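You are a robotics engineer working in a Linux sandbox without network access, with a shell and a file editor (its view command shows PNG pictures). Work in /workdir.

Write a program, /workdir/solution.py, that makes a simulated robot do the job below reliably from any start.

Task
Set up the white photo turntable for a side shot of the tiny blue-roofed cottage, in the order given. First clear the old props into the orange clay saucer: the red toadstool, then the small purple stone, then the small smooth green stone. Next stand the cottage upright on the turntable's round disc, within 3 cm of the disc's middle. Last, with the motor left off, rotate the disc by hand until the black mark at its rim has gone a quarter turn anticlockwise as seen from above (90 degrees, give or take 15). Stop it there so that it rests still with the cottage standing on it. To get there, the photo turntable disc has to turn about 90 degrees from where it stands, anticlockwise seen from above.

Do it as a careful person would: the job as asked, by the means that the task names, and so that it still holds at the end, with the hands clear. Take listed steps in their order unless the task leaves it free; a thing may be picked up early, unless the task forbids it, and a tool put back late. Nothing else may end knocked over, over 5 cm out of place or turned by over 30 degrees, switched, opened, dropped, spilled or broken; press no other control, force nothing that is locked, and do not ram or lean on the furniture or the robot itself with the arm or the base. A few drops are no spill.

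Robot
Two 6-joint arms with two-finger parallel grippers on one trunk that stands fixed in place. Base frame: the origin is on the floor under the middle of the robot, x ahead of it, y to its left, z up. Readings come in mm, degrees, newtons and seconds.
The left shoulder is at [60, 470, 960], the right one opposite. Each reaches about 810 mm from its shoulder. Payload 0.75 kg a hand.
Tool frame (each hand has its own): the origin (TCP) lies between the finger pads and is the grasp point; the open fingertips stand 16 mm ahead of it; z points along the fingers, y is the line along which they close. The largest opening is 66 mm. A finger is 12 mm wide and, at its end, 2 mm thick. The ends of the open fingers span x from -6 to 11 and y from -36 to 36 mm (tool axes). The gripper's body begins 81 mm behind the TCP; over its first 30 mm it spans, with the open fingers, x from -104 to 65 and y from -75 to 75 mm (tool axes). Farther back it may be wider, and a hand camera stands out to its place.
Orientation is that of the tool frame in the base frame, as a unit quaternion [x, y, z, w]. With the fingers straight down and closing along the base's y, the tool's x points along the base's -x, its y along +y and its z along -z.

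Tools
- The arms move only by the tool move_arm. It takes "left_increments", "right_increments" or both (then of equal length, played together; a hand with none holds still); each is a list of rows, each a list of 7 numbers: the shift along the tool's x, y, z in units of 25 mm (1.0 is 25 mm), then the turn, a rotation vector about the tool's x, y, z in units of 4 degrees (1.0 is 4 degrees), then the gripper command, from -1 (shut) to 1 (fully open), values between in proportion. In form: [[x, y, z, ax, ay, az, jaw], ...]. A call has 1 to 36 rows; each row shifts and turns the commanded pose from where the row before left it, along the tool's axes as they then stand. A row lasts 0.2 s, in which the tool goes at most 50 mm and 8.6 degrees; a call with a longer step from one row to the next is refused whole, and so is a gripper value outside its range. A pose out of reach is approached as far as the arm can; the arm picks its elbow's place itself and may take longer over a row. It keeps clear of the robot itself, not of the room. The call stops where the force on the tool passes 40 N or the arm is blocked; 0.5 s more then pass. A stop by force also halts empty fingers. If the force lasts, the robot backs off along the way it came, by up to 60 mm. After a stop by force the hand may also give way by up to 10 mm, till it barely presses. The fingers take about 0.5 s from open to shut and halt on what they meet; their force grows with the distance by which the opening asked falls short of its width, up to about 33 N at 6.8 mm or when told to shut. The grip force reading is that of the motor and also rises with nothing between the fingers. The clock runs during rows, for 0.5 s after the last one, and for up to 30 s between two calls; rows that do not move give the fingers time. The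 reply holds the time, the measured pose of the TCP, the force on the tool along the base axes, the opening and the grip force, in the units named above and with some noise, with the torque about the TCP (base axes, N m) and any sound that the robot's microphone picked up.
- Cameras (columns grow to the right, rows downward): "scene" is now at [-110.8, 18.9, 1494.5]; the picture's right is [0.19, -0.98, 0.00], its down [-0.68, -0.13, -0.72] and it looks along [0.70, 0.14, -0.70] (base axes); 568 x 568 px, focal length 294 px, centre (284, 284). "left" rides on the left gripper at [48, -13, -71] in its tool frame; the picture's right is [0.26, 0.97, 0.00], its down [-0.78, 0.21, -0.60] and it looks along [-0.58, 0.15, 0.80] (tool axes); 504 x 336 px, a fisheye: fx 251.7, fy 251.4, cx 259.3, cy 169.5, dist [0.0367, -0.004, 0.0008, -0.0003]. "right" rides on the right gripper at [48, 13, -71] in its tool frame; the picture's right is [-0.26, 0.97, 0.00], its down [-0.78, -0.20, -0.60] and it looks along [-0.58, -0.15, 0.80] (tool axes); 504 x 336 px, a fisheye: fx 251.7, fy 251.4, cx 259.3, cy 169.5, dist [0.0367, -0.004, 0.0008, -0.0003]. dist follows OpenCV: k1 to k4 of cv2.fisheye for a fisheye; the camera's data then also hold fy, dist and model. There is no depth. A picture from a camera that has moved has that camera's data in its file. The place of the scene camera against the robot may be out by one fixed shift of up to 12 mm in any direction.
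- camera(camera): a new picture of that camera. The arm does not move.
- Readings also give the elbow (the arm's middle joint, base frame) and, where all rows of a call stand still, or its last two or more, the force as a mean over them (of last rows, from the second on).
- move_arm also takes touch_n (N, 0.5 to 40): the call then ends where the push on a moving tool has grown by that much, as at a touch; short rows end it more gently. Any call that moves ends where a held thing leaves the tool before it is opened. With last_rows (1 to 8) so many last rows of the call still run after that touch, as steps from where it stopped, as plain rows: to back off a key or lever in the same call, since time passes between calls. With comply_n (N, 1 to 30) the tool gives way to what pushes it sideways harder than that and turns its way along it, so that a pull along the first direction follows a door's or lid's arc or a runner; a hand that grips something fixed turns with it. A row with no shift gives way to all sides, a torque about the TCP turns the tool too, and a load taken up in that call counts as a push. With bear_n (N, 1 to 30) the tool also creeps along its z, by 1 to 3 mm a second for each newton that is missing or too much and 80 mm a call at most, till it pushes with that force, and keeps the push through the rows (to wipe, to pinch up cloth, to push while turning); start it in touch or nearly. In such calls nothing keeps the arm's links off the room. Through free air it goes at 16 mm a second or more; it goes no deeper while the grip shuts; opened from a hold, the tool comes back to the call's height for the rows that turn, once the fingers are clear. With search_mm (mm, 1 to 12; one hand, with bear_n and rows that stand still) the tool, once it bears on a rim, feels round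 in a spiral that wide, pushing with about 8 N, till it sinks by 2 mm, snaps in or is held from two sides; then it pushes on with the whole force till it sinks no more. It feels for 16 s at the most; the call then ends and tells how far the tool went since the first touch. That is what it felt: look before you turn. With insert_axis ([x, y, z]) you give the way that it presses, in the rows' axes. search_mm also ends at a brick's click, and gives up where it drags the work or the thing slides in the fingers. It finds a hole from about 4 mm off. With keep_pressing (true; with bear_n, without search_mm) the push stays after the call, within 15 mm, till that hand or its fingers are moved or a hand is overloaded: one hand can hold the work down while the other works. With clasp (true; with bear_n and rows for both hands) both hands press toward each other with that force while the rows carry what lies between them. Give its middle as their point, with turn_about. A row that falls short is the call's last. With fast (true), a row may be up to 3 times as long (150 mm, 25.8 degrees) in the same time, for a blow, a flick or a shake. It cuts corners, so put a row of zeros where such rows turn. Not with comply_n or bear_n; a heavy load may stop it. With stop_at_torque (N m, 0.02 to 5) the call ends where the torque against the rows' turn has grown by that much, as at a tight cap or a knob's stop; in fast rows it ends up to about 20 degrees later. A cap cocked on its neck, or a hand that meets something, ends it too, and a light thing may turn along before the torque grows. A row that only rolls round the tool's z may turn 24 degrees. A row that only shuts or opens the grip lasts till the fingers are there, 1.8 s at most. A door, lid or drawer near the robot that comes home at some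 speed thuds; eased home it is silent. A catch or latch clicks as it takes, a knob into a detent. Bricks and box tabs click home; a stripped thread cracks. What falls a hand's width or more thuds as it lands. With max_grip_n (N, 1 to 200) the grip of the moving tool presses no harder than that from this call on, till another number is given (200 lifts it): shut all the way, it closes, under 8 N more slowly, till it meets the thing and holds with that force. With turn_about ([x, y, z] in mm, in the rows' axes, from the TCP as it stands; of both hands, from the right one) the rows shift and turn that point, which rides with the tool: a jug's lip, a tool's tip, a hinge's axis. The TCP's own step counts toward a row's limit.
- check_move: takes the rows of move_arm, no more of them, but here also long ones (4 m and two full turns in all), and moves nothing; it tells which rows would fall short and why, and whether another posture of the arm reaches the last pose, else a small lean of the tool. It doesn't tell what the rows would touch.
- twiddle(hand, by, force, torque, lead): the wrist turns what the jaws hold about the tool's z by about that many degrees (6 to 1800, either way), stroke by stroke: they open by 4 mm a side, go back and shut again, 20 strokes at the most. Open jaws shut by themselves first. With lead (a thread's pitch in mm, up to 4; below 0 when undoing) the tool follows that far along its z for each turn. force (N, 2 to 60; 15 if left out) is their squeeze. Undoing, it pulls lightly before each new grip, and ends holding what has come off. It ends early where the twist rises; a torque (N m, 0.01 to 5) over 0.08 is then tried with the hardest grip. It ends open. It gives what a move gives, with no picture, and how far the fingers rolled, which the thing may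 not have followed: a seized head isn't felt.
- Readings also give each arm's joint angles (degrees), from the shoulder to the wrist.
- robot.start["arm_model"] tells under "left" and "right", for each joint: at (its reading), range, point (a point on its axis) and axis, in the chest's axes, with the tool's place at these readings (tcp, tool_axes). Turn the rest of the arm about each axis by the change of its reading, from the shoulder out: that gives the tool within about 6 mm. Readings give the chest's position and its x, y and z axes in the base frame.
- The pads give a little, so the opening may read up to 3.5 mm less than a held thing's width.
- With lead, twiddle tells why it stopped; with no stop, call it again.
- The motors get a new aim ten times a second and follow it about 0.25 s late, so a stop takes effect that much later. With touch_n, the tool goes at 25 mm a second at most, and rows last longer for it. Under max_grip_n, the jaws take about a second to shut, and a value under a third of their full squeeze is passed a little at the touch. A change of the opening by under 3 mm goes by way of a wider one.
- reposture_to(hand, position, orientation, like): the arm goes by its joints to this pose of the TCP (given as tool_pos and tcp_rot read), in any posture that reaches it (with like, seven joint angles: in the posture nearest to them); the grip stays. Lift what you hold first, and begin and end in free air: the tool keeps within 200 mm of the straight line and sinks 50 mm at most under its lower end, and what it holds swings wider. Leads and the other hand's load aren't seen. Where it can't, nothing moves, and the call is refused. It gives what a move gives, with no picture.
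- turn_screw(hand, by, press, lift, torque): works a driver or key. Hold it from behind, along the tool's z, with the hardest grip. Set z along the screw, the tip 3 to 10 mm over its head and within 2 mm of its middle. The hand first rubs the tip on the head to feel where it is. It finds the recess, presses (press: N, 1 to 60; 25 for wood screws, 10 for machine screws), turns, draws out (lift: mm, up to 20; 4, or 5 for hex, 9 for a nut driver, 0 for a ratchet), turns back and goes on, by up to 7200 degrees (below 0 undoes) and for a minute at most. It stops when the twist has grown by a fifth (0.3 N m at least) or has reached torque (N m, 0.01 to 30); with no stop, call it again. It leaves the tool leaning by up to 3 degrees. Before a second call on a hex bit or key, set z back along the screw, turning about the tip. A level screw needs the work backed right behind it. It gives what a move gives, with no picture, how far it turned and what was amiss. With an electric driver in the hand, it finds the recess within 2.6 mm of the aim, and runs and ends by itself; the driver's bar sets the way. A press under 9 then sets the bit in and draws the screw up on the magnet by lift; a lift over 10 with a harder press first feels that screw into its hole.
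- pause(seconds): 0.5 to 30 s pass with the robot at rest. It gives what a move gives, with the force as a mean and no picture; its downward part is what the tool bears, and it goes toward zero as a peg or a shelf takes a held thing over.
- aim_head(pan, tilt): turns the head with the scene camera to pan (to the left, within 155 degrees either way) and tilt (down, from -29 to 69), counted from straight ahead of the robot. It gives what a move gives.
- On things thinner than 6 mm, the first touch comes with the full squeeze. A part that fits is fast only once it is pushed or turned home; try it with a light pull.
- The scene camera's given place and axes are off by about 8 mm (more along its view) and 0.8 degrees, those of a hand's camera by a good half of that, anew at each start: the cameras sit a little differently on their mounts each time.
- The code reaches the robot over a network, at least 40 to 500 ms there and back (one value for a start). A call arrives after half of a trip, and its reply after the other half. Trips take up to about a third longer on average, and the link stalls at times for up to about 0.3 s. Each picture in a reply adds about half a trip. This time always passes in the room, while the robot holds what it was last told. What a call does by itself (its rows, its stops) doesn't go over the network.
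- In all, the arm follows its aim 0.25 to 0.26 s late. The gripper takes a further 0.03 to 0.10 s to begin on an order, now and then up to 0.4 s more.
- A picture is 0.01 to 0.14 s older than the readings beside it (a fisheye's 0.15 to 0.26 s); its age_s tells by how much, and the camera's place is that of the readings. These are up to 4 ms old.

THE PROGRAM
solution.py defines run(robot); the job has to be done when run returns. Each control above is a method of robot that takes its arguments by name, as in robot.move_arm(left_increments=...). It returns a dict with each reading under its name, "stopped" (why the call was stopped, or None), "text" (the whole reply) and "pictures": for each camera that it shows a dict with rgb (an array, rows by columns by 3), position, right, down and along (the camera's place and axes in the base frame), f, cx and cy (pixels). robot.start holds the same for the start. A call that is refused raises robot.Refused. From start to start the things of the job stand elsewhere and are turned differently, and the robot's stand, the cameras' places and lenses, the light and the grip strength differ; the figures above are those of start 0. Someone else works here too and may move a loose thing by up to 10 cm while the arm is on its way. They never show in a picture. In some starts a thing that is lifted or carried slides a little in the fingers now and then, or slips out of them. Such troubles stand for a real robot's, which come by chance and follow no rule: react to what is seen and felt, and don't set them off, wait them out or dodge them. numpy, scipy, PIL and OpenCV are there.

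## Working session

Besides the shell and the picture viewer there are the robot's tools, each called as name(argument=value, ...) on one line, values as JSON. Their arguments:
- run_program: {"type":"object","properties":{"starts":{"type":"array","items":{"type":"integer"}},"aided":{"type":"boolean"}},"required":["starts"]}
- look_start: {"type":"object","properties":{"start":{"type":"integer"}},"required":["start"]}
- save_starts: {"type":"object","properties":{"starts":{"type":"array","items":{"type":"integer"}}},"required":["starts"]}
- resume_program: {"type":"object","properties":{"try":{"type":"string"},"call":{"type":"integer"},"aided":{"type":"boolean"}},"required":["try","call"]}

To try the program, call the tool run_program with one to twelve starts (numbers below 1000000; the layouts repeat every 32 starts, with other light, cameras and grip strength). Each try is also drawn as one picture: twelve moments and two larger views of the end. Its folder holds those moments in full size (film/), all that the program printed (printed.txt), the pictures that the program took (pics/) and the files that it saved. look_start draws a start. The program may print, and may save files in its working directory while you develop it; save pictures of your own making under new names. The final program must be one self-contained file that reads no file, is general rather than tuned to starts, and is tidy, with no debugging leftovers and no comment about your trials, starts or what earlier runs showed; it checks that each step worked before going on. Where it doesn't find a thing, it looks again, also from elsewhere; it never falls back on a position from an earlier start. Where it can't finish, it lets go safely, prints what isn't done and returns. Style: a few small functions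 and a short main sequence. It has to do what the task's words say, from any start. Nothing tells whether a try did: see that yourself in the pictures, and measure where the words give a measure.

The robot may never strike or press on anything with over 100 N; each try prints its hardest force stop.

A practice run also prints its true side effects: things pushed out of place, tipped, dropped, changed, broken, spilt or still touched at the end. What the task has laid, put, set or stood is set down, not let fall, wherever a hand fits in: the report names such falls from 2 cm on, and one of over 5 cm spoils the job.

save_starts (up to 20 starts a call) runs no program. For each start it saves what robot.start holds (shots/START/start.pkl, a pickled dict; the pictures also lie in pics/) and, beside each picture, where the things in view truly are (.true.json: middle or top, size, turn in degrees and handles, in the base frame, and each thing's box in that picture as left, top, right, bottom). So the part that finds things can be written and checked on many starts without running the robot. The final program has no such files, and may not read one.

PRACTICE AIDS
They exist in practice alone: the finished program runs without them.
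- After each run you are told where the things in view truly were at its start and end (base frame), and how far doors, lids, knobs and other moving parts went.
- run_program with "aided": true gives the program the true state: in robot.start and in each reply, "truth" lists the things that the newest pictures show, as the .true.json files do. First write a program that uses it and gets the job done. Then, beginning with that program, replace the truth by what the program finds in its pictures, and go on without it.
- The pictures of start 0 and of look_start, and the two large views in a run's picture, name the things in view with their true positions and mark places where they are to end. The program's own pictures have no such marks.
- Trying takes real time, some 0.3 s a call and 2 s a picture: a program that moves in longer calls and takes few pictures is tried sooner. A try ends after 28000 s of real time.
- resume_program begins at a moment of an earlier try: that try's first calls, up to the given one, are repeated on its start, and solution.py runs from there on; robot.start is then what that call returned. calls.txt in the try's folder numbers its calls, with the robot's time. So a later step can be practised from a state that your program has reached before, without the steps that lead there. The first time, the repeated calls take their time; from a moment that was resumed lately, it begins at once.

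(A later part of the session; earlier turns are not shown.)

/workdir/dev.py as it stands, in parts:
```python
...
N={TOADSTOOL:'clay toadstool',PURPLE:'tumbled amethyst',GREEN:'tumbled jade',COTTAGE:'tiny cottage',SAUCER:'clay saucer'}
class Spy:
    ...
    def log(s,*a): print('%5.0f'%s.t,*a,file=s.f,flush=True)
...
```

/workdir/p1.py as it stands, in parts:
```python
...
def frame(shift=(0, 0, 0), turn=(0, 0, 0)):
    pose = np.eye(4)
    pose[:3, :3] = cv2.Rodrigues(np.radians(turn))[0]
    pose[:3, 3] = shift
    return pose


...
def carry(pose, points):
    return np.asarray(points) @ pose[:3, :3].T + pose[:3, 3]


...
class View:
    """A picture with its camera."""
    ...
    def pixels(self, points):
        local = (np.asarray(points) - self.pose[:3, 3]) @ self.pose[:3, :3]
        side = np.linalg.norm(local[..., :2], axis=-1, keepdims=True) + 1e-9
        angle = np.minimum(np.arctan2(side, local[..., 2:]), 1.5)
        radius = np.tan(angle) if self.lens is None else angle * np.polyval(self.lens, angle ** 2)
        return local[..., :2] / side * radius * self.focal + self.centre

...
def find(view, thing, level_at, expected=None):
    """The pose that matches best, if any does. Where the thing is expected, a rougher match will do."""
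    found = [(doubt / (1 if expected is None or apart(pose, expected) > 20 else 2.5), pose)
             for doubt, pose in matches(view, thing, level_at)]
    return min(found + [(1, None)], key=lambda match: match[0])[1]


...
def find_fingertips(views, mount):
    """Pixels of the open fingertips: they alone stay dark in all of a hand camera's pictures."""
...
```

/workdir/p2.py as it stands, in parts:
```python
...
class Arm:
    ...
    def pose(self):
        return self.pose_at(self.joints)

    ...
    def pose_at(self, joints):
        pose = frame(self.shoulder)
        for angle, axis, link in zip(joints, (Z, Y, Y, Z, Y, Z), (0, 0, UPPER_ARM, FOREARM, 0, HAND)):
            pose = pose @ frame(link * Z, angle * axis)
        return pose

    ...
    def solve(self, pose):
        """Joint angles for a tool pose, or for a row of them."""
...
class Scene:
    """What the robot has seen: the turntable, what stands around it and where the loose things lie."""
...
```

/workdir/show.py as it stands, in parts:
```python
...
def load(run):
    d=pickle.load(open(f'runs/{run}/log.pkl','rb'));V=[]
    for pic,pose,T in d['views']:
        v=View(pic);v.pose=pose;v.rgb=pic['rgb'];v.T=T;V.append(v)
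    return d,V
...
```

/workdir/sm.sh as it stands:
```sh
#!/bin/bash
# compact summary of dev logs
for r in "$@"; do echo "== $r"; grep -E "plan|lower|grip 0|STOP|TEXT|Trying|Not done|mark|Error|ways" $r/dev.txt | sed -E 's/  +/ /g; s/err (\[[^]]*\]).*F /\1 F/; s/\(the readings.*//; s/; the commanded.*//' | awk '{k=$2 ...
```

View /workdir/runs/014_start131/film.png

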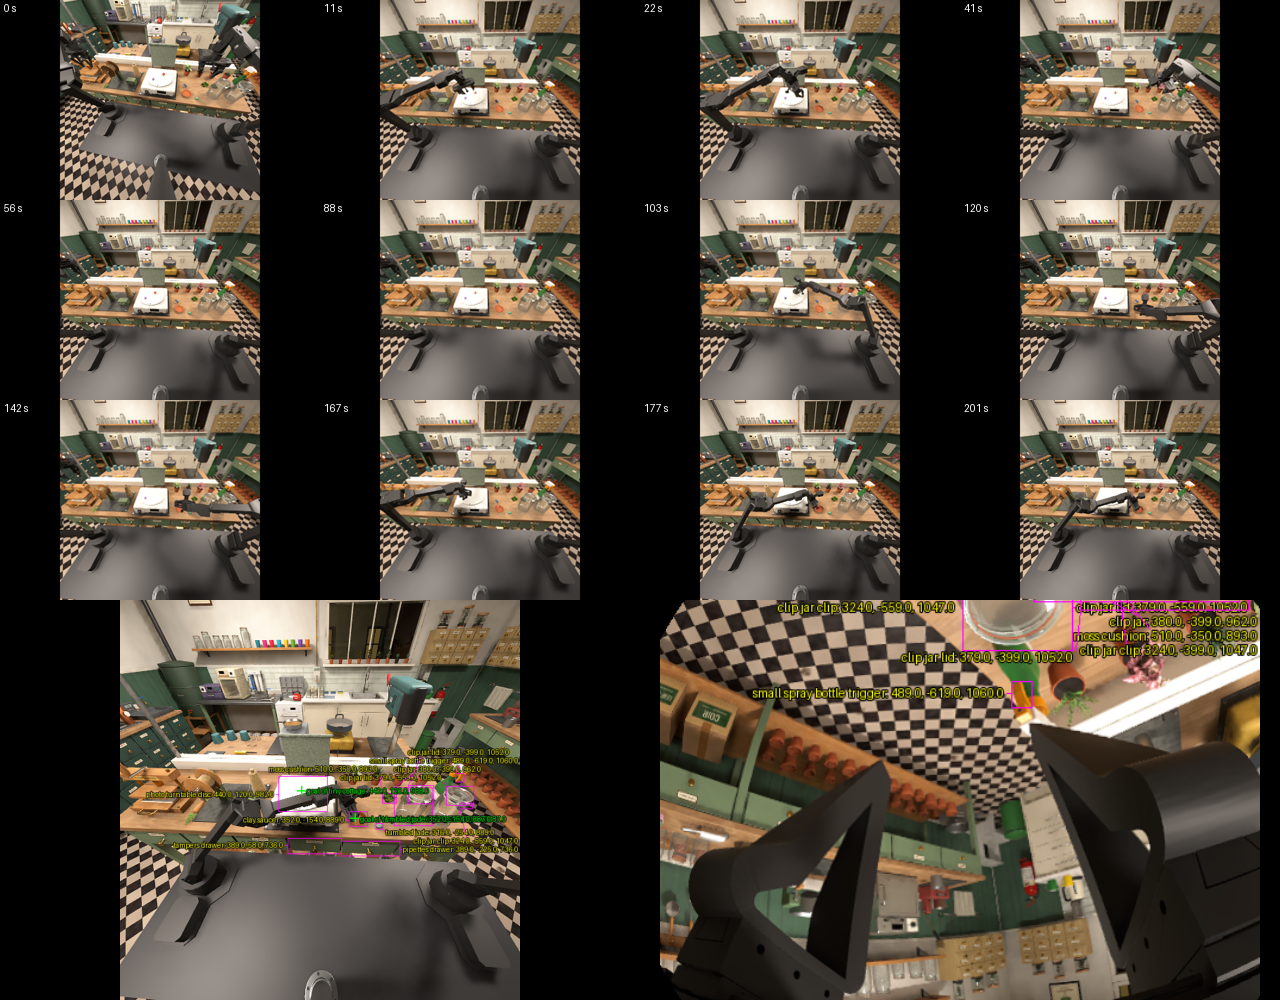

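```bash
cd /workdir && ./sm.sh runs/014_start140 runs/014_start155 runs/014_start129; grep -n -A60 "plan cottage" runs/014_start140/dev.txt | grep -E "look|TRUE tiny|Trying" | cut -c1-150 | head -50
```

```text
== runs/014_start140
 70 plan red toadstool 1.7 left 315 [30, 0] 30 [412. -69. 884.] 90 46
 84 lower left [ 0.7 0.4 -0.8] F[8.7, -2.1, 3.9]
 86 grip 0 25.8 17.7 [ 467.1 253.9 1010.3]
 90 plan red toadstool 1.1 left 315 [30, 0] 30 [415. -68. 884.] 90 45
 102 lower left [ 0.1 -1.4 2.1] F[11.4, -17.7, 3.3]
 116 plan purple stone 1.3 left 0 [20, 0] 20 [398. -36. 884.] 86 45
 125 plan purple stone 1.3 left 0 [20, 0] 20 [398. -36. 884.] 88 45
 135 lower left [0.1 0.6 0.9] F[11.7, -2.6, 5.2]
 137 grip 0 19.4 18.4 [ 475.6 331.7 1007.1]
 140 plan purple stone 0.9 left 0 [20, 0] 20 [398. -36. 884.] 88 45
 152 lower left [ 1. -1.4 4. ] F[16.4, -19.6, 8.7]
 167 plan green stone 2.4 right 195 [30, 0] 20 [381. -59. 884.] 41 73
 186 lower right [0.1 0.3 0.5] F[12.0, 25.3, 6.1]
 188 grip 0 25.8 16.6 [420. 72.2 899.3]
 192 plan green stone 1.1 right 195 [30, 0] 10 [385. -62. 884.] 35 65
 202 lower right [1.2 2. 6.3] F[11.3, 16.3, 10.7]
 210 plan cottage 22.0 left 270 [30, 15] 29 [442. 318. 988.] 32 95
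 247 Trying again: the cottage is not where it was
 258 plan cottage 20.8 left 300 [35, 0] 30 [442. 318. 988.] 31 99
 293 lower left [-0.9 0.2 -4.6] F[16.4, -17.1, 1.7]
 294 grip 0 42.2 17.3 [588.6 82. 902.5]
 296 Trying again: the fingers missed the cottage
 307 plan cottage 20.0 left 300 [45, 0] 40 [442. 318. 988.] 41 102
 340 lower left [-0.5 -0.1 0.7] F[11.0, -12.7, 1.9]
 342 grip 0 43.3 18.0 [588.4 82.9 906.8]
 344 Trying again: the fingers missed the cottage
 355 plan cottage 21.0 left 270 [30, 15] 29 [442. 318. 988.] 34 95
 380 Trying again: the cottage is not where it was
 391 plan cottage 21.2 left 270 [30, 15] 29 [442. 318. 988.] 36 95
 418 Trying again: the cottage is not where it was
 429 plan cottage 21.0 left 270 [30, 15] 29 [442. 318. 988.] 33 95
 456 Trying again: the cottage is not where it was
 467 plan cottage 21.2 left 270 [30, 15] 29 [442. 318. 988.] 35 95
 492 Trying again: the cottage is not where it was
 503 plan cottage 21.3 left 270 [30, 15] 29 [442. 318. 988.] 36 95
 536 lower left [0.2 0.2 0.7] F[16.0, -13.0, 2.6]
 538 grip 0 37.6 17.0 [588.9 80.8 904.4]
 541 plan cottage 1.6 left 270 [30, 15] 29 [442. 318. 988.] 29 95
 550 lower left [ 0.3 -0.8 1.3] F[9.1, -6.4, 7.1]
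 568 mark 182.5 87.5
 577 lower left [0.9 0.5 0.7] F[7.5, 0.5, 4.3]
 596 mark 271.5 -1.5
== runs/014_start155
 73 plan red toadstool 5.7 left 30 [50, 0] 50 [ 493. -123. 884.] 76 28
 85 lower left [ 0.1 -0.6 1.2] F[10.4, -7.0, 4.2]
 88 grip 0 22.1 17.8 [ 581.9 335.7 1010.3]
 91 plan red toadstool 4.2 left 30 [50, 0] 50 [ 493. -123. 884.] 76 28
 104 lower left [ 0.2 -0.6 2.5] F[11.0, -18.4, 2.4]
 118 plan purple stone 6.9 left 180 [25, 0] 30 [416. -54. 880.] 53 50
 137 lower left [ 1.1 -0.9 2.5] F[15.3, -9.6, 10.5]
 140 grip 0 17.5 19.2 [ 575.7 273.4 1008.4]
 143 plan purple stone 6.1 left 180 [25, 0] 30 [416. -54. 880.] 0 50
 157 lower left [ 1.1 -0.6 3. ] F[9.7, -13.4, 4.8]
 164 plan purple stone 1.2 right 180 [10, 0] 10 [ 458. -111. 884.] 51 55
 188 lower right [0.4 0.6 0.9] F[8.9, 11.7, 5.7]
 191 grip 0 19.5 19.7 [415.1 -42. 897.3]
 194 plan purple stone 0.5 right 180 [10, 0] 10 [ 458. -113. 884.] 20 56
 204 lower right [0.6 0.4 0.8] F[12.4, 12.6, 6.0]
 218 plan green stone 4.4 right 60 [30, 0] 10 [ 465. -145. 884.] 39 62
 229 plan green stone 4.1 right 45 [30, 0] 10 [ 465. -145. 884.] 38 62
 239 lower right [-0.2 -0.2 -0.8] F[20.3, 19.7, 5.1]
 241 grip 0 32.3 18.8 [567.9 -49.1 897.5]
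 244 plan green stone 2.0 right 45 [30, 0] 10 [ 465. -145. 884.] 0 62
 244 ways [65. 72. 75. 80.]
 255 lower right [1.7 1.3 4.9] F[18.4, 12.8, 10.0]
 263 plan cottage 2.6 left 180 [20, 0] 20 [541. 266. 988.] 34 63
 286 lower left [-0.4 0. -0.4] F[13.3, -19.3, 3.3]
 288 grip 0 28.1 18.1 [475.2 15.2 903.2]
 291 plan cottage 0.4 left 180 [20, 0] 20 [541. 266. 988.] 30 63
 301 lower left [ 1.3 -0.1 6.9] F[19.2, -7.5, 13.1]
 318 mark 166.5 104.0
 328 lower left [1.4 0.5 3. ] F[16.2, -2.2, 12.8]
 348 mark 263.0 7.5
 357 lower left [0.3 0.1 2.5] F[11.7, -4.5, 13.1]
 372 mark 273.5 -3.0
== runs/014_start129
 77 plan red toadstool 0.7 left 330 [10, 0] 10 [383. 25. 884.] 59 55
 89 lower left [-0.1 -0.9 -0.6] F[12.7, -6.4, 5.5]
 92 grip 0 24.8 19.7 [ 513.8 256.3 1008.4]
 94 plan red toadstool 0.4 left 330 [10, 0] 10 [383. 25. 884.] 59 55
 105 lower left [ 1.4 -0.6 1.5] F[11.1, -13.9, 5.4]
 119 plan purple stone 0.8 left 0 [0, 0] 0 [358. 54. 884.] 65 56
 129 plan purple stone 1.0 left 195 [0, 0] 0 [358. 54. 884.] 64 56
 144 lower left [-0.5 -1. 0.4] F[8.9, -6.7, 5.6]
 146 grip 0 18.9 19.2 [ 434.4 220.3 1004. ]
 149 plan purple stone 0.3 left 195 [0, 0] 0 [358. 53. 884.] 64 56
 160 lower left [ 0.9 -1.2 1.8] F[5.9, -7.2, 2.4]
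 174 plan green stone 2.8 right 135 [30, 0] 20 [346. 25. 884.] 41 61
 192 lower right [ 1.2 0.6 10.9] F[15.2, 11.9, 12.7]
 196 grip 0 0.0 11.4 [466.9 43.8 908.6]
 197 Trying again: the fingers missed the green stone
 203 plan green stone 2.0 right 345 [25, 0] 20 [346. 25. 884.] 39 61
 222 lower right [ 1.1 -0.7 11. ] F[16.5, 12.5, 12.2]
 224 grip 0 21.6 19.4 [465.4 27.9 908.8]
 228 plan green stone 0.8 right 345 [25, 0] 20 [356. 30. 884.] 33 57
 234 plan green stone 1.0 right 345 [25, 0] 20 [373. 15. 884.] 33 50
 245 lower right [ 5.1 0.9 30.4] F[10.4, 3.4, 20.9]
 253 plan cottage 3.1 left 270 [35, 0] 30 [490. 271. 988.] 45 85
 270 plan cottage 3.3 left 270 [35, 0] 30 [490. 271. 988.] 39 85
 280 lower left [-1.2 0.7 -0.5] F[-1.5, 2.4, -2.4]
 282 grip 0 35.1 18.4 [512.6 -30. 906.8]
 285 plan cottage 0.8 left 270 [35, 0] 30 [490. 271. 988.] 39 85
 296 lower left [ 0.9 -0.5 1.9] F[13.2, -4.3, 5.4]
 313 mark 179.5 91.0
 322 lower left [ 0.6 -0.3 1. ] F[7.6, -2.6, 5.6]
 342 mark 270.5 0.0
65-  247    look 28
66-  247 Trying again: the cottage is not where it was
67-  253    look 29 red[412. -63. 884.]0 pur[401. -33. 884.]108 sau[397. -51. 880.]0 gre[385. -64. 884.]61
68-  258    look 30 cot[584.  81. 880.]65
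70-  287    look 31 cot[588.  82. 880.]66
74-  296 Trying again: the fingers missed the cottage
75-  302       TRUE tiny cottage [585.0, 85.0, 898.0] -114.0 0
76-  302    look 32 red[412. -63. 884.]0 pur[401. -34. 884.]111 sau[397. -51. 880.]0 gre[385. -64. 884.]61
77-  307    look 33 cot[584.  82. 880.]67
79-  335    look 34 cot[589.  83. 880.]66
83-  344 Trying again: the fingers missed the cottage
84-  350       TRUE tiny cottage [585.0, 86.0, 898.0] -113.0 0
85-  350    look 35 red[412. -62. 884.]0 pur[402. -34. 884.]102 sau[397. -51. 880.]0 gre[385. -64. 884.]61
86-  355    look 36 cot[584.  82. 880.]64
88-  380    look 37
89-  380 Trying again: the cottage is not where it was
90-  386    look 38 red[412. -63. 884.]0 pur[401. -34. 884.]111 sau[397. -51. 880.]0 gre[385. -64. 884.]61
91-  391    look 39 cot[583.  83. 880.]63
93-  418    look 40
94-  418 Trying again: the cottage is not where it was
95-  423    look 41 red[411. -63. 884.]0 pur[402. -34. 884.]102 sau[397. -51. 880.]0 gre[385. -64. 884.]45
96-  429    look 42 cot[584.  82. 880.]65
98-  456    look 43
99-  456 Trying again: the cottage is not where it was
100-  461    look 44 red[411. -63. 884.]0 pur[401. -34. 884.]111 sau[397. -51. 880.]0 gre[385. -64. 884.]45
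101-  467    look 45 cot[583.  83. 880.]64
103-  492    look 46
104-  492 Trying again: the cottage is not where it was
105-  498    look 47 red[412. -62. 884.]0 pur[401. -33. 884.]108 sau[397. -51. 880.]0 gre[385. -64. 884.]61
106-  503    look 48 cot[584.  83. 880.]62
108-  532    look 49 cot[589.  82. 880.]67
117-  558       TRUE tiny cottage [438.0, 322.0, 1006.0] -105.0 0
119-  558    look 50
120-  562    look 51 red[412. -63. 884.]0 sau[397. -51. 880.]0 pur[401. -34. 884.]111 cot[442. 321. 988.]68 gre[385. -64. 884.]61
124-  596       TRUE tiny cottage [438.0, 318.0, 1006.0] -16.0 0
127-  599    look 54 red[412. -62. 884.]0 pur[402. -34. 884.]102 sau[397. -51. 880.]0 gre[385. -64. 884.]45
128-  604    look 55 cot[441. 314. 988.]-18
```

```bash
cd /workdir && sed -n 1,200p runs/014_start129/dev.txt | awk '$1>=70 && $1<=255' | cut -c1-200; cat show.py
```

```text
   77    plan red toadstool 0.7 left 330 [10, 0] 10 [383.  25. 884.] 59 55
   84    look 16 red[511. 257. 988.]0 cot[510. -29. 880.]45
   89    lower left err [-0.1 -0.9 -0.6] [-0.   0.3  0. ] lag [ 0.3 -1.4 -0.1 -0.2 -0.1  0.4] F [12.7, -6.4, 5.5]
   92    grip 0 24.8 19.7 [ 513.8  256.3 1008.4]
   94    lift 24.8 [ 505.3  261.4 1067.5]
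   94    plan red toadstool 0.4 left 330 [10, 0] 10 [383.  25. 884.] 59 55
  100       TRUE clay toadstool [378.0, 30.0, 958.0] 95.0 0
  100       TRUE tumbled amethyst [436.0, 224.0, 997.0] 54.0 0
  100       TRUE photo turntable disc [490.0, 270.0, 982.0] 0.4 None
  100    look 17 pur[429. 220. 988.]-74 sau[366.  36. 880.]0
  105    lower left err [ 1.4 -0.6  1.5] [ 0.2  0.3 -0. ] lag [-0.2 -1.4  0.3 -0.   0.1 -0.2] F [11.1, -13.9, 5.4]
  107    grip 36 35.9 0.1 [385.7  23.4 904.9]
  110    lift 35.9 [379.7  30.  965.2]
  112    grip 56 55.9 0.0 [378.6  30.3 965.1]
  113       TRUE clay toadstool [386.0, 24.0, 898.0] 96.0 0
  113    look 18 red[386.  24. 884.]0 cot[513. -28. 880.]44 sau[369.  35. 880.]0
  119    look 19 red[384.  24. 884.]0 sau[367.  36. 880.]0 pur[435. 225. 988.]37 cot[510. -24. 880.]33 gre[461.  36. 880.]-58
  119    plan purple stone 0.8 left 0 [0, 0] 0 [358.  54. 884.] 65 56
  129    look 20 pur[437. 226. 988.]57
  129    plan purple stone 1.0 left 195 [0, 0] 0 [358.  54. 884.] 64 56
  138    look 21 red[385.  24. 884.]0 pur[436. 224. 988.]56 cot[510. -29. 880.]43 gre[463.  34. 880.]170
  144    lower left err [-0.5 -1.   0.4] [ 0.3 -0.1  0.1] lag [ 0.1 -1.2 -0.   0.2 -0.3  0. ] F [8.9, -6.7, 5.6]
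  146    grip 0 18.9 19.2 [ 434.4  220.3 1004. ]
  149    lift 18.9 [ 435.2  220.1 1064.6]
  149    plan purple stone 0.3 left 195 [0, 0] 0 [358.  53. 884.] 64 56
  154       TRUE tumbled amethyst [359.0, 53.0, 953.0] 86.0 1
  154       TRUE photo turntable disc [490.0, 270.0, 982.0] -0.4 None
  154    look 22 red[385.  23. 884.]0 cot[510. -25. 880.]31 sau[364.  36. 880.]0
  160    lower left err [ 0.9 -1.2  1.8] [-0.2 -0.3  0. ] lag [ 0.  -1.2  0.4 -0.1  0.1  0.1] F [5.9, -7.2, 2.4]
  161    grip 30 30.0 0.1 [356.5  49.8 901. ]
  164    lift 30.0 [357.7  49.4 958.4]
  166    grip 56 55.9 0.0 [357.6  48.8 962.4]
  167       TRUE clay toadstool [379.0, 28.0, 898.0] 94.0 0
  167       TRUE clay saucer [363.0, 38.0, 889.0] -12.0 0
  167       TRUE tumbled amethyst [352.0, 56.0, 893.0] 86.0 0
  167    look 23 red[379.  28. 884.]0 pur[352.  55. 884.]93 sau[362.  38. 880.]0
  174    look 24 red[378.  28. 884.]0 sau[360.  39. 880.]0 pur[351.  57. 884.]94 cot[510. -25. 880.]31 gre[461.  36. 880.]-58
  174    plan green stone 2.8 right 135 [30, 0] 20 [346.  25. 884.] 41 61
  186    look 25 pur[353.  69. 884.]88 cot[516. -19. 880.]41 sau[369.  46. 880.]0 gre[469.  42. 880.]111
  192    lower right err [ 1.2  0.6 10.9] [ 0.3 -1.5 -0.3] lag [ 0.3 -0.9  0.6 -0.3 -0.7  0.3] F [15.2, 11.9, 12.7]
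  196    grip 0 0.0 11.4 [466.9  43.8 908.6]
  197    grip 56 55.9 0.1 [476.7  37.7 909.5]
  197 Trying again: the fingers missed the green stone
  203       TRUE tumbled jade [462.0, 21.0, 889.0] 106.0 0
  203    look 26 red[378.  28. 884.]0 sau[360.  39. 880.]0 pur[351.  57. 884.]94 cot[510. -25. 880.]31 gre[460.  21. 880.]91
  203    plan green stone 2.0 right 345 [25, 0] 20 [346.  25. 884.] 39 61
  215    look 27 pur[354.  67. 884.]86 cot[515. -20. 880.]40 sau[370.  44. 880.]0 gre[467.  26. 880.]94
  222    lower right err [ 1.1 -0.7 11. ] [ 1.3 -1.8 -0.1] lag [ 0.3 -0.6  0.   0.2 -0.8  0.1] F [16.5, 12.5, 12.2]
  224    grip 0 21.6 19.4 [465.4  27.9 908.8]
  228    lift 21.6 [459.6   1.1 970.6]
  228    plan green stone 0.8 right 345 [25, 0] 20 [356.  30. 884.] 33 57
  231       TRUE tumbled jade [337.0, 12.0, 947.0] 58.0 8
  231    look 28 red[346.  56. 884.]0 pur[353.  57. 884.]55
  234    look 29 pur[357.  54. 884.]98 sau[367.  34. 880.]0
  234    plan green stone 1.0 right 345 [25, 0] 20 [373.  15. 884.] 33 50
  239       TRUE tumbled jade [388.0, -14.0, 946.0] 118.0 8
  239    look 30 red[376.  29. 884.]0 pur[351.  58. 884.]102 sau[361.  39. 880.]0
  245    lower right err [ 5.1  0.9 30.4] [12.9 -7.9 -0.6] lag [ 1.2  1.2  1.3  0.5 -0.5 -0.2] F [10.4, 3.4, 20.9]
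  246    grip 32 33.2 2.3 [369.1  21.3 928.9]
  250    lift 32.4 [364.1  -7.5 990.1]
  252    grip 56 56.4 0.1 [364.2  -8.8 990.8]
  253       TRUE clay toadstool [378.0, 45.0, 898.0] 92.0 0
  253       TRUE clay saucer [363.0, 40.0, 889.0] -11.0 0
  253       TRUE tumbled amethyst [352.0, 58.0, 893.0] 87.0 0
  253       TRUE tumbled jade [376.0, 15.0, 900.0] 123.0 34
  253    look 31 red[379.  55. 884.]0 sau[364.  50. 880.]0 pur[353.  71. 884.]97 cot[510. -17. 880.]41 gre[381.  28. 884.]-1
  253    plan cottage 3.1 left 270 [35, 0] 30 [490. 271. 988.] 45 85
from p2 import *
import pickle,sys
def load(run):
    d=pickle.load(open(f'runs/{run}/log.pkl','rb'));V=[]
    for pic,pose,T in d['views']:
        v=View(pic);v.pose=pose;v.rgb=pic['rgb'];v.T=T;V.append(v)
    return d,V
def sheet(ims,n=3):
    h=max(i.shape[0] for i in ims);w=max(i.shape[1] for i in ims)
    ims=[cv2.copyMakeBorder(i,0,h-i.shape[0],0,w-i.shape[1],0) for i in ims]
    while len(ims)%n: ims.append(0*ims[0])
    cv2.imwrite('v/a.png',np.vstack([np.hstack(ims[i:i+n]) for i in range(0,len(ims),n)]))
if __name__=='__main__':
    ims=[]
    for a in sys.argv[1:]:
        if 'start' in a: d,V=load(a);continue
        v=V[int(a)];im=v.rgb[...,::-1]
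        if v.lens is None:
            u=v.pixels(carry(d['table'],(0,-230,900)));im=cv2.resize(cv2.getRectSubPix(im.copy(),(252,168),tuple(map(float,u))),None,fx=2,fy=2,interpolation=cv2.INTER_CUBIC)
        im=im.copy();cv2.putText(im,a,(3,16),0,.6,(0,255,255),2);ims.append(im)
    sheet(ims,min(3,len(ims)))
```

```bash
cd /workdir && cat t12.py; python t12.py 014 2>&1 | cut -c1-220 | head -60; cat t11.py | head -50
```

```text
from show import *
import glob
from dev import N
np.set_printoptions(precision=1,suppress=True,linewidth=200)
for p in sorted(sum([glob.glob(f'runs/{r}*/log.pkl') for r in sys.argv[1:]],[])):
    run=p.split('/')[1];d,V=load(run)
    if d['table'] is None: continue
    T=V[14].T;C=np.array(T['turntable disc']['top']);sc=Scene.__new__(Scene);sc.table=d['table'];sc.places={}
    print(run,'table',(d['table'][:3,3]-C)[:2],round(bearing(d['table'][:,0])),[a[0] for a in d['arms']])
    for nm,idx in ('head',[14]),('left',range(3,9)),('right',range(9,14)):
        out=''
        for t in THINGS:
            E=[(p[:2,3]-T[N[t]]['centre'][:2]) for p in [find(V[i],t,sc.level_at) for i in idx] if p is not None]
            out+=' %s %4.0f %4.0f n%d |'%(t.name[:3],*(np.median(E,0) if E else (np.nan,)*2),len(E))
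        print('   %5s'%nm,out)
014_start129 table [0. 1.] 0 [array([-1. ,  0.4, -0.3,  2.9,  0.1, -2.3]), array([ 1.9, -1.5,  2.4, -5. , -1.7, -1.4])]
    head  sau   -4    1 n1 | cot   -1    2 n1 | red   -2    0 n1 | pur   -0    1 n1 | gre   -3    1 n1 |
    left  sau   -3    2 n3 | cot   -2    0 n4 | red   -1    1 n5 | pur   -0    1 n4 | gre   -3    1 n3 |
   right  sau   -2    0 n4 | cot   -3    2 n4 | red    2    2 n3 | pur    0    5 n4 | gre   -3    2 n4 |
014_start130 table [-4.  6.] 1 [array([ 0. , -0.4,  0.6,  1.8,  1.7, -1.3]), array([ 2.5,  0.4, -0.5, -4.7, -0.6, -0.9])]
    head  sau   -4    4 n1 | cot   -2    6 n1 | red   -8    5 n1 | pur   -3    8 n1 | gre   -0    4 n1 |
    left  sau   -3    5 n5 | cot   -1    3 n4 | red   -7    7 n4 | pur   -5    7 n5 | gre   -1    5 n5 |
   right  sau   -3    3 n4 | cot   -1    6 n4 | red   -6    6 n3 | pur   -5    7 n5 | gre   -1    5 n4 |
014_start131 table [ 6.1 -2. ] -1 [array([ 0.7, -0.5,  0.4, -2.1, -1.6, -0.8]), array([ 0.4, -0.1,  0.6, -0.5, -2.6,  0.2])]
    head  sau    4   -1 n1 | cot    4    1 n1 | red    3   -3 n1 | pur    6   -1 n1 | gre    5   -1 n1 |
    left  sau    3   -1 n4 | cot    5   -1 n2 | red    4   -2 n4 | pur    5   -2 n4 | gre    5   -1 n5 |
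   right  sau    4   -2 n4 | cot    4    0 n4 | red    3   -3 n4 | pur    5    0 n3 | gre    5   -0 n4 |
014_start134 table [0. 4.] 0 [array([-0.8, -0.3,  0.5,  3.3,  1. , -0.8]), array([ 1.5, -0. , -0.1, -3.2, -0.5, -4.9])]
    head  sau   -5    1 n1 | cot   -2    6 n1 | red   -5    4 n1 | pur   -3    5 n1 | gre   -1    0 n1 |
    left  sau   -3    2 n4 | cot   -1    2 n5 | red   -4    4 n5 | pur   -5    4 n4 | gre   -1    2 n5 |
   right  sau   -3    0 n4 | cot   -0    5 n4 | red   -6    2 n3 | pur   -3    6 n3 | gre   -2    1 n4 |
014_start140 table [ 2. -2.] 0 [array([-0.2,  0.1, -0.2, -0.6, -0.5,  2.8]), array([-0.7,  0.3, -0.6,  1.8,  0.7,  0.1])]
    head  sau   -4   -0 n1 | cot  nan  nan n0 | red    0   -4 n1 | pur    3   -2 n1 | gre    0   -2 n1 |
    left  sau   -3    1 n5 | cot   -1   -4 n3 | red   -0   -2 n4 | pur    1   -3 n4 | gre   -1   -2 n4 |
   right  sau   -4   -1 n4 | cot   -1   -1 n4 | red   -1   -4 n3 | pur    2   -2 n3 | gre   -1   -1 n4 |
014_start141 table [-2. -3.] 0 [array([-1.5, -0.2,  0.6,  2.6, -1.3, -2.2]), array([-0.4,  0.1, -0.2, -0.4,  2.7,  0.5])]
    head  sau   -7   -2 n1 | cot   -4   -6 n1 | red   -4   -4 n1 | pur   -2   -3 n1 | gre   -7   -4 n1 |
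    left  sau   -6   -2 n3 | cot   -5   -6 n5 | red   -4   -3 n5 | pur   -2   -3 n3 | gre   -7   -4 n5 |
   right  sau   -6   -3 n3 | cot   -5   -6 n5 | red   -3   -3 n3 | pur   -3   -1 n3 | gre   -8   -4 n4 |
014_start155 table [ 1. -4.] 0 [array([ 2.4,  0. , -0.7, -6.7,  1.5, -1.5]), array([ 0.3,  0.1,  0.2, -0.9, -0.4,  4.7])]
    head  sau   -4   -2 n1 | cot    1   -3 n1 | red   -2   -5 n1 | pur   -0   -3 n1 | gre   -1   -2 n1 |
    left  sau   -1   -0 n5 | cot   -0   -4 n5 | red    0   -5 n3 | pur    1   -4 n5 | gre   -2   -2 n5 |
   right  sau   -2   -2 n4 | cot    0   -2 n3 | red   -1   -6 n3 | pur   -0   -2 n3 | gre   -2   -2 n5 |
014_start159 table [-4. -1.] 1 [array([-0.7, -0.1,  0.3,  1.6,  1. , -0.3]), array([-1.3, -0.4,  0.5,  3.5,  1.3, -2.8])]
    head  sau   -8    0 n1 | cot   -4    2 n1 | red   -4   -2 n1 | pur   -4   -1 n1 | gre   -7    0 n1 |
    left  sau   -8    1 n3 | cot   -3   -5 n2 | red   -5   -1 n5 | pur   -5   -1 n5 | gre   -7    0 n5 |
   right  sau   -7   -0 n4 | cot   -5    0 n5 | red   -6   -0 n2 | pur   -3    2 n3 | gre   -7    1 n4 |
from t6 import *
np.set_printoptions(precision=1,suppress=True,linewidth=200)
sc=mk(0)
for a in sc.arms: print(a.reading,a.pose[:3,3],sc.robot.start[a.hand+'_joint angles'],sc.robot.start[a.hand+'_tool_pos'],a.pose_at(PARKED)[:3,3],a.mount[:3,3])
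J={}
for s in range(32):
    sc=mk(s)
    for a in sc.arms:
        a.view=lambda:0
        for i,(t,*st) in enumerate(LOOKOUTS[a.hand]):
            a.jump=lambda j:J.setdefault((a.hand,i),[]).append(np.r_[j,100*crowding(a,a.pose_at(j)[None],hand_balls(a,66)+(0,0,0,0,30),sc.obstacles(None))])
            a.gaze(carry(sc.table,t),*st)
for k,v in J.items(): print(k,np.min(v,0),np.max(v,0))
```

```bash
cd /workdir && cat > t17.py <<'EOF'
# collect sightings (with truth) from all views of runs -> cache
from show import *
import glob,os
from dev import N
def collect(run):
    f=f'runs/{run}/sight.pkl'
    if os.path.exists(f): return pickle.load(open(f,'rb'))
    d,V=load(run)
    if d['table'] is None: return None
    class R: start=d['start']
    sc=Scene(R);sc.table=d['table'];out=[]
    for i,v in enumerate(V):
        if i<2: continue
        pic=d['views'][i][0];given=View(pic).pose
        k=None
        if v.lens is not None:
            # which arm: the one whose calibrated pose reproduces
            es=[]
            for a,(off,mnt) in zip(sc.arms,d['arms']):
                rd=a.solve(given@np.linalg.inv(a.mount));es.append((np.nan_to_num(np.linalg.norm((a.pose_at(rd+off)@mnt-v.pose)[:3,3]),nan=1e9),rd))
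            k=int(es[1][0]<es[0][0]);rd=es[k][1]
            if es[k][0]>3: print('??',run,i,es[k][0])
        else: rd=None
        if N[SAUCER] in v.T: sc.places[SAUCER]=frame(v.T[N[SAUCER]]['centre'])
        S=[]
        for t in THINGS:
            if N[t] not in v.T: continue
            p=find(v,t,sc.level_at)
            if p is not None: S.append((THINGS.index(t),p,v.pixels(carry(p,t.middle)),np.array(v.T[N[t]]['centre'])))
        out.append(dict(i=i,arm=k,reading=rd,given=given,pose=v.pose,S=S,cam={q:pic[q] for q in pic if q!='rgb'}))
    tips=[]
    for k,a in enumerate(sc.arms):
        tour=[View(d['views'][o['i']][0]) for o in out if o['arm']==k and o['i']<14]
        tips.append(list(find_fingertips(tour,a.mount)))
    r=dict(views=out,tips=tips,table=d['table'],arms=d['arms'],start=d['start'])
    pickle.dump(r,open(f,'wb'));return r
if __name__=='__main__':
    for p in sorted(sum([glob.glob(f'runs/{r}*/log.pkl') for r in sys.argv[1:]],[])):
        r=collect(p.split('/')[1]);print(p,r and len(r['views']))
EOF
(python t17.py 013 010 > /tmp/a.txt 2>&1 &) ; time python t17.py 014; sleep 20; cat /tmp/a.txt
```

```text
runs/014_start129/log.pkl 37
runs/014_start130/log.pkl 42
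runs/014_start131/log.pkl 23
runs/014_start134/log.pkl 33
runs/014_start140/log.pkl 54
runs/014_start141/log.pkl 38
runs/014_start155/log.pkl 37
runs/014_start159/log.pkl 43
real	3m58.472s
user	3m53.774s
sys	0m2.991s
```

```bash
cd /workdir && sleep 60; cat /tmp/a.txt; cat > t18.py <<'EOF'
# truth-based fit of the arm model
from t17 import *
np.set_printoptions(precision=1,suppress=True,linewidth=200)
H={0:9,1:18,2:14,3:9,4:9}
def truth_fit(r,k,sag=False):
    class R: start=r['start']
    a=Scene(R).arms[k];m0=a.mount
    obs=[]
    for o in r['views']:
        if o['arm']!=k: continue
        v=View(dict(o['cam'],rgb=np.zeros((4,4,3))))
        for t,p,px,c in o['S']:
            if abs(c[2]-H[t]-p[2,3])<2 and np.linalg.norm(c[:2]-p[:2,3])<25: obs.append((v,o['reading'],np.r_[c[:2],p[2,3]]+THINGS[t].middle,px,o['i'],t))
    sp=np.repeat([2.5,2.5,4,.4],3)
    def f(x):
        e=(x*sp).reshape(-1,3);mt=m0@frame(*e[2:]);ms=[]
        for v,rd,P,px,i,t in obs:
            v.pose=a.pose_at(rd+e[:2].ravel())@mt;ms.append((v.pixels(P)-px)*(0.4 if t==0 else 1))
        ms+=list(v.pixels(carry(v.pose@np.linalg.inv(mt),FINGERTIPS))-r['tips'][k])
        return np.append(ms,x)
    s=least_squares(f,np.full(12,.1),loss='soft_l1',f_scale=1.5);e=s.x*sp
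    res=np.linalg.norm(s.fun[:-16].reshape(-1,2),axis=1)
    return a,e,res,obs
if __name__=='__main__':
  for p in sorted(glob.glob('runs/01[034]*/sight.pkl')):
    r=pickle.load(open(p,'rb'))
    for k in 0,1:
        a,e,res,obs=truth_fit(r,k)
        hov=[o['reading'] for o in r['views'] if o['arm']==k and o['i']>15 and o['given'][2,3]<1170]
        D=np.array([(a.pose_at(h+r['arms'][k][0])-a.pose_at(h+e[:6]))[:3,3] for h in hov]).reshape(-1,3)
        print(p[5:17],k,e[:6],e[6:9],'res %.1f %.1f n%d'%(np.median(res),np.percentile(res,90),len(res)),'| cal',r['arms'][k][0],'dz',D[:,2].min().round(1) if len(D) else '',D[:,2].max().round(1) if len(D) else '')
EOF
python t18.py
```

```text
010_start69/ 0 [ 1.1  0.1  0.3 -2.7 -0.6 -1.8] [-3.7 -3.3  0.6] res 0.8 1.6 n45 | cal [-1.  -0.1  0.3  2.7 -0.6  1.6] dz 2.4 3.6
010_start69/ 1 [-0.6 -0.8  1.4  1.1 -0.4  2. ] [-1.3  3.7  6.5] res 0.9 3.5 n29 | cal [-0.8  0.   0.1  1.4  0.5  2.3] dz -1.3 -0.1
010_start76/ 0 [-0.1  0.2  0.  -0.3 -0.7  2.6] [-1.6  2.4 -1.8] res 0.8 2.3 n34 | cal [ 0.1  0.4 -0.5  0.6 -0.4 -2.9] dz 0.9 1.7
010_start76/ 1 [-0.6  0.6 -0.7  1.5  0.6 -0.6] [-3.7  3.9 -5.1] res 0.8 1.7 n44 | cal [-0.8  0.6 -0.9  1.8  0.7 -0.4] dz 1.3 1.4
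010_start77/ 0 [-1.  -0.2  0.5  2.8 -1.  -2.2] [-1.3 -2.8 -8. ] res 0.6 0.9 n19 | cal [ 1.4 -0.2  0.6 -2.6 -1.2  2.1] dz  
010_start77/ 1 [-0.4  0.2 -0.3 -0.5  1.6 -0.2] [-0.7  2.4 -3.1] res 1.6 4.4 n31 | cal [-0.3 -0.1 -0.1 -0.3  2.7  0.2] dz -0.4 1.2
010_start87/ 0 [-0.3  0.1 -0.2  0.6  0.4  0.9] [-0.3  2.4 -0.9] res 0.5 1.0 n29 | cal [-0.1 -0.1  0.3 -0.6  0.2 -0.9] dz -1.2 -0.4
010_start87/ 1 [ 0.8 -0.2  0.4 -1.6 -0.8 -3.8] [-1.1  6.1  6.1] res 0.5 1.6 n31 | cal [ 0.9  0.2 -0.3 -1.4 -0.9 -3.9] dz -0.2 -0.1
010_start95/ 0 [-0.4  0.5 -0.8  1.9  1.5 -0.3] [-6.  -0.9  3.4] res 0.7 1.2 n127 | cal [ 0.6 -0.1  0.3 -1.6  1.3  0.4] dz -4.6 1.9
010_start95/ 1 [-1.6 -0.2  0.2  3.6  0.8 -2.9] [ 3.7 -0.3 11.9] res 0.5 1.3 n74 | cal [-1.  -0.2  0.2  3.6  1.3 -2.5] dz -0.2 0.1
013_start100 0 [ 0.6  0.4 -0.7 -0.9  1.7  1.5] [-0.8  6.3  0.9] res 0.9 1.9 n78 | cal [ 0.7 -0.3  0.2 -0.8  1.7  1.3] dz -1.0 1.1
013_start100 1 [ 0.8  0.4 -0.3 -1.9 -0.3 -0.7] [-0.  -0.   1.8] res 1.0 2.1 n34 | cal [ 0.9 -1.6  2.1 -1.5 -1.9 -0.8] dz 4.6 7.4
013_start108 0 [-0.1  0.   0.3 -0.3 -0.6  2.4] [-3.4  4.3 -3.2] res 0.8 1.7 n65 | cal [-0.1  0.5 -0.7 -0.4 -0.4  2.8] dz 0.7 3.0
013_start108 1 [-0.6  0.1  0.   1.7  0.  -0.1] [-4.3  0.5  4.2] res 0.6 1.3 n26 | cal [-0.9  0.3 -0.3  1.7  0.3 -0.1] dz 0.4 0.6
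013_start109 0 [-1.1  0.2 -0.   2.8 -1.  -2.3] [-5.3 -0.4 -0.2] res 0.6 1.7 n39 | cal [-1.5 -0.1  0.4  2.7 -1.2 -2.1] dz  
013_start109 1 [-0.5  0.9 -1.1 -0.4  2.5 -0.4] [ 3.1  5.6 -1.6] res 1.0 2.9 n37 | cal [-0.4 -0.1  0.  -0.3  2.5  0.3] dz -0.3 2.4
014_start129 0 [-1.1  0.6 -0.4  2.8 -0.1 -2.3] [ 3.   1.3 -4.7] res 0.9 2.2 n43 | cal [-1.   0.4 -0.3  2.9  0.1 -2.3] dz 0.3 0.9
014_start129 1 [ 2.   0.   1.  -5.8 -1.1 -2.1] [2.4 2.2 2.6] res 1.1 2.3 n33 | cal [ 1.9 -1.5  2.4 -5.  -1.7 -1.4] dz 7.0 9.1
014_start130 0 [-0.   0.7 -0.8  1.8  1.8 -0.8] [1.7 1.7 2.3] res 1.0 3.0 n68 | cal [ 0.  -0.4  0.6  1.8  1.7 -1.3] dz -0.1 2.6
014_start130 1 [ 2.   0.3 -0.1 -4.7 -0.9 -0.9] [-2.9 -0.5  6.6] res 1.0 2.2 n32 | cal [ 2.5  0.4 -0.5 -4.7 -0.6 -0.9] dz 1.7 1.9
014_start131 0 [ 0.5 -1.1  1.5 -2.1 -1.8 -1.2] [-5.2  3.7 -5. ] res 0.6 1.3 n27 | cal [ 0.7 -0.5  0.4 -2.1 -1.6 -0.8] dz 1.8 1.8
014_start131 1 [ 0.6 -0.4  1.  -0.3 -2.6  0.2] [  5.4   4.8 -13.8] res 0.8 1.7 n28 | cal [ 0.4 -0.1  0.6 -0.5 -2.6  0.2] dz -0.1 0.5
014_start134 0 [-0.9  0.5 -0.7  3.   1.2 -0.5] [-1.   0.7 -4.4] res 1.3 2.9 n53 | cal [-0.8 -0.3  0.5  3.3  1.  -0.8] dz -0.2 1.9
014_start134 1 [ 1.2  0.1 -0.2 -3.2 -0.4 -4.9] [0.6 0.3 2.1] res 0.6 1.8 n27 | cal [ 1.5 -0.  -0.1 -3.2 -0.5 -4.9] dz 1.2 1.3
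014_start140 0 [-0.1  0.1  0.1 -0.6 -0.6  2.6] [ 0.3  0.3 -0.9] res 0.7 1.9 n50 | cal [-0.2  0.1 -0.2 -0.6 -0.5  2.8] dz 1.0 1.4
014_start140 1 [-0.5  0.   0.   1.6  0.3  0.1] [-5.2  1.4 -6.8] res 0.8 1.6 n27 | cal [-0.7  0.3 -0.6  1.8  0.7  0.1] dz 0.4 0.8
014_start141 0 [-1.2  0.   0.2  2.8 -0.8 -2.5] [ 0.8 -1.5 -2.6] res 0.6 1.7 n48 | cal [-1.5 -0.2  0.6  2.6 -1.3 -2.2] dz  
014_start141 1 [-0.5  1.1 -1.5 -0.2  2.7 -0.2] [-1.5  2.   2.1] res 1.5 3.7 n38 | cal [-0.4  0.1 -0.2 -0.4  2.7  0.5] dz -0.3 1.0
014_start155 0 [ 2.5 -0.1 -0.5 -6.4  1.6 -1.4] [ 4.8 -2.4 -1. ] res 0.9 3.2 n62 | cal [ 2.4  0.  -0.7 -6.7  1.5 -1.5] dz -0.3 0.7
014_start155 1 [ 0.4  0.   0.5 -1.  -1.   4.4] [-2.5 -1.5  1.6] res 0.6 1.6 n33 | cal [ 0.3  0.1  0.2 -0.9 -0.4  4.7] dz 0.4 1.0
014_start159 0 [-0.4  0.7 -0.9  1.8  1.4 -0.2] [7.3 2.7 5.7] res 0.7 1.4 n58 | cal [-0.7 -0.1  0.3  1.6  1.  -0.3] dz -0.2 0.7
014_start159 1 [-1.7  0.5 -0.4  3.7  1.2 -3.5] [-7.1  5.6  5.4] res 1.1 3.8 n33 | cal [-1.3 -0.4  0.5  3.5  1.3 -2.8] dz 2.6 3.5
```

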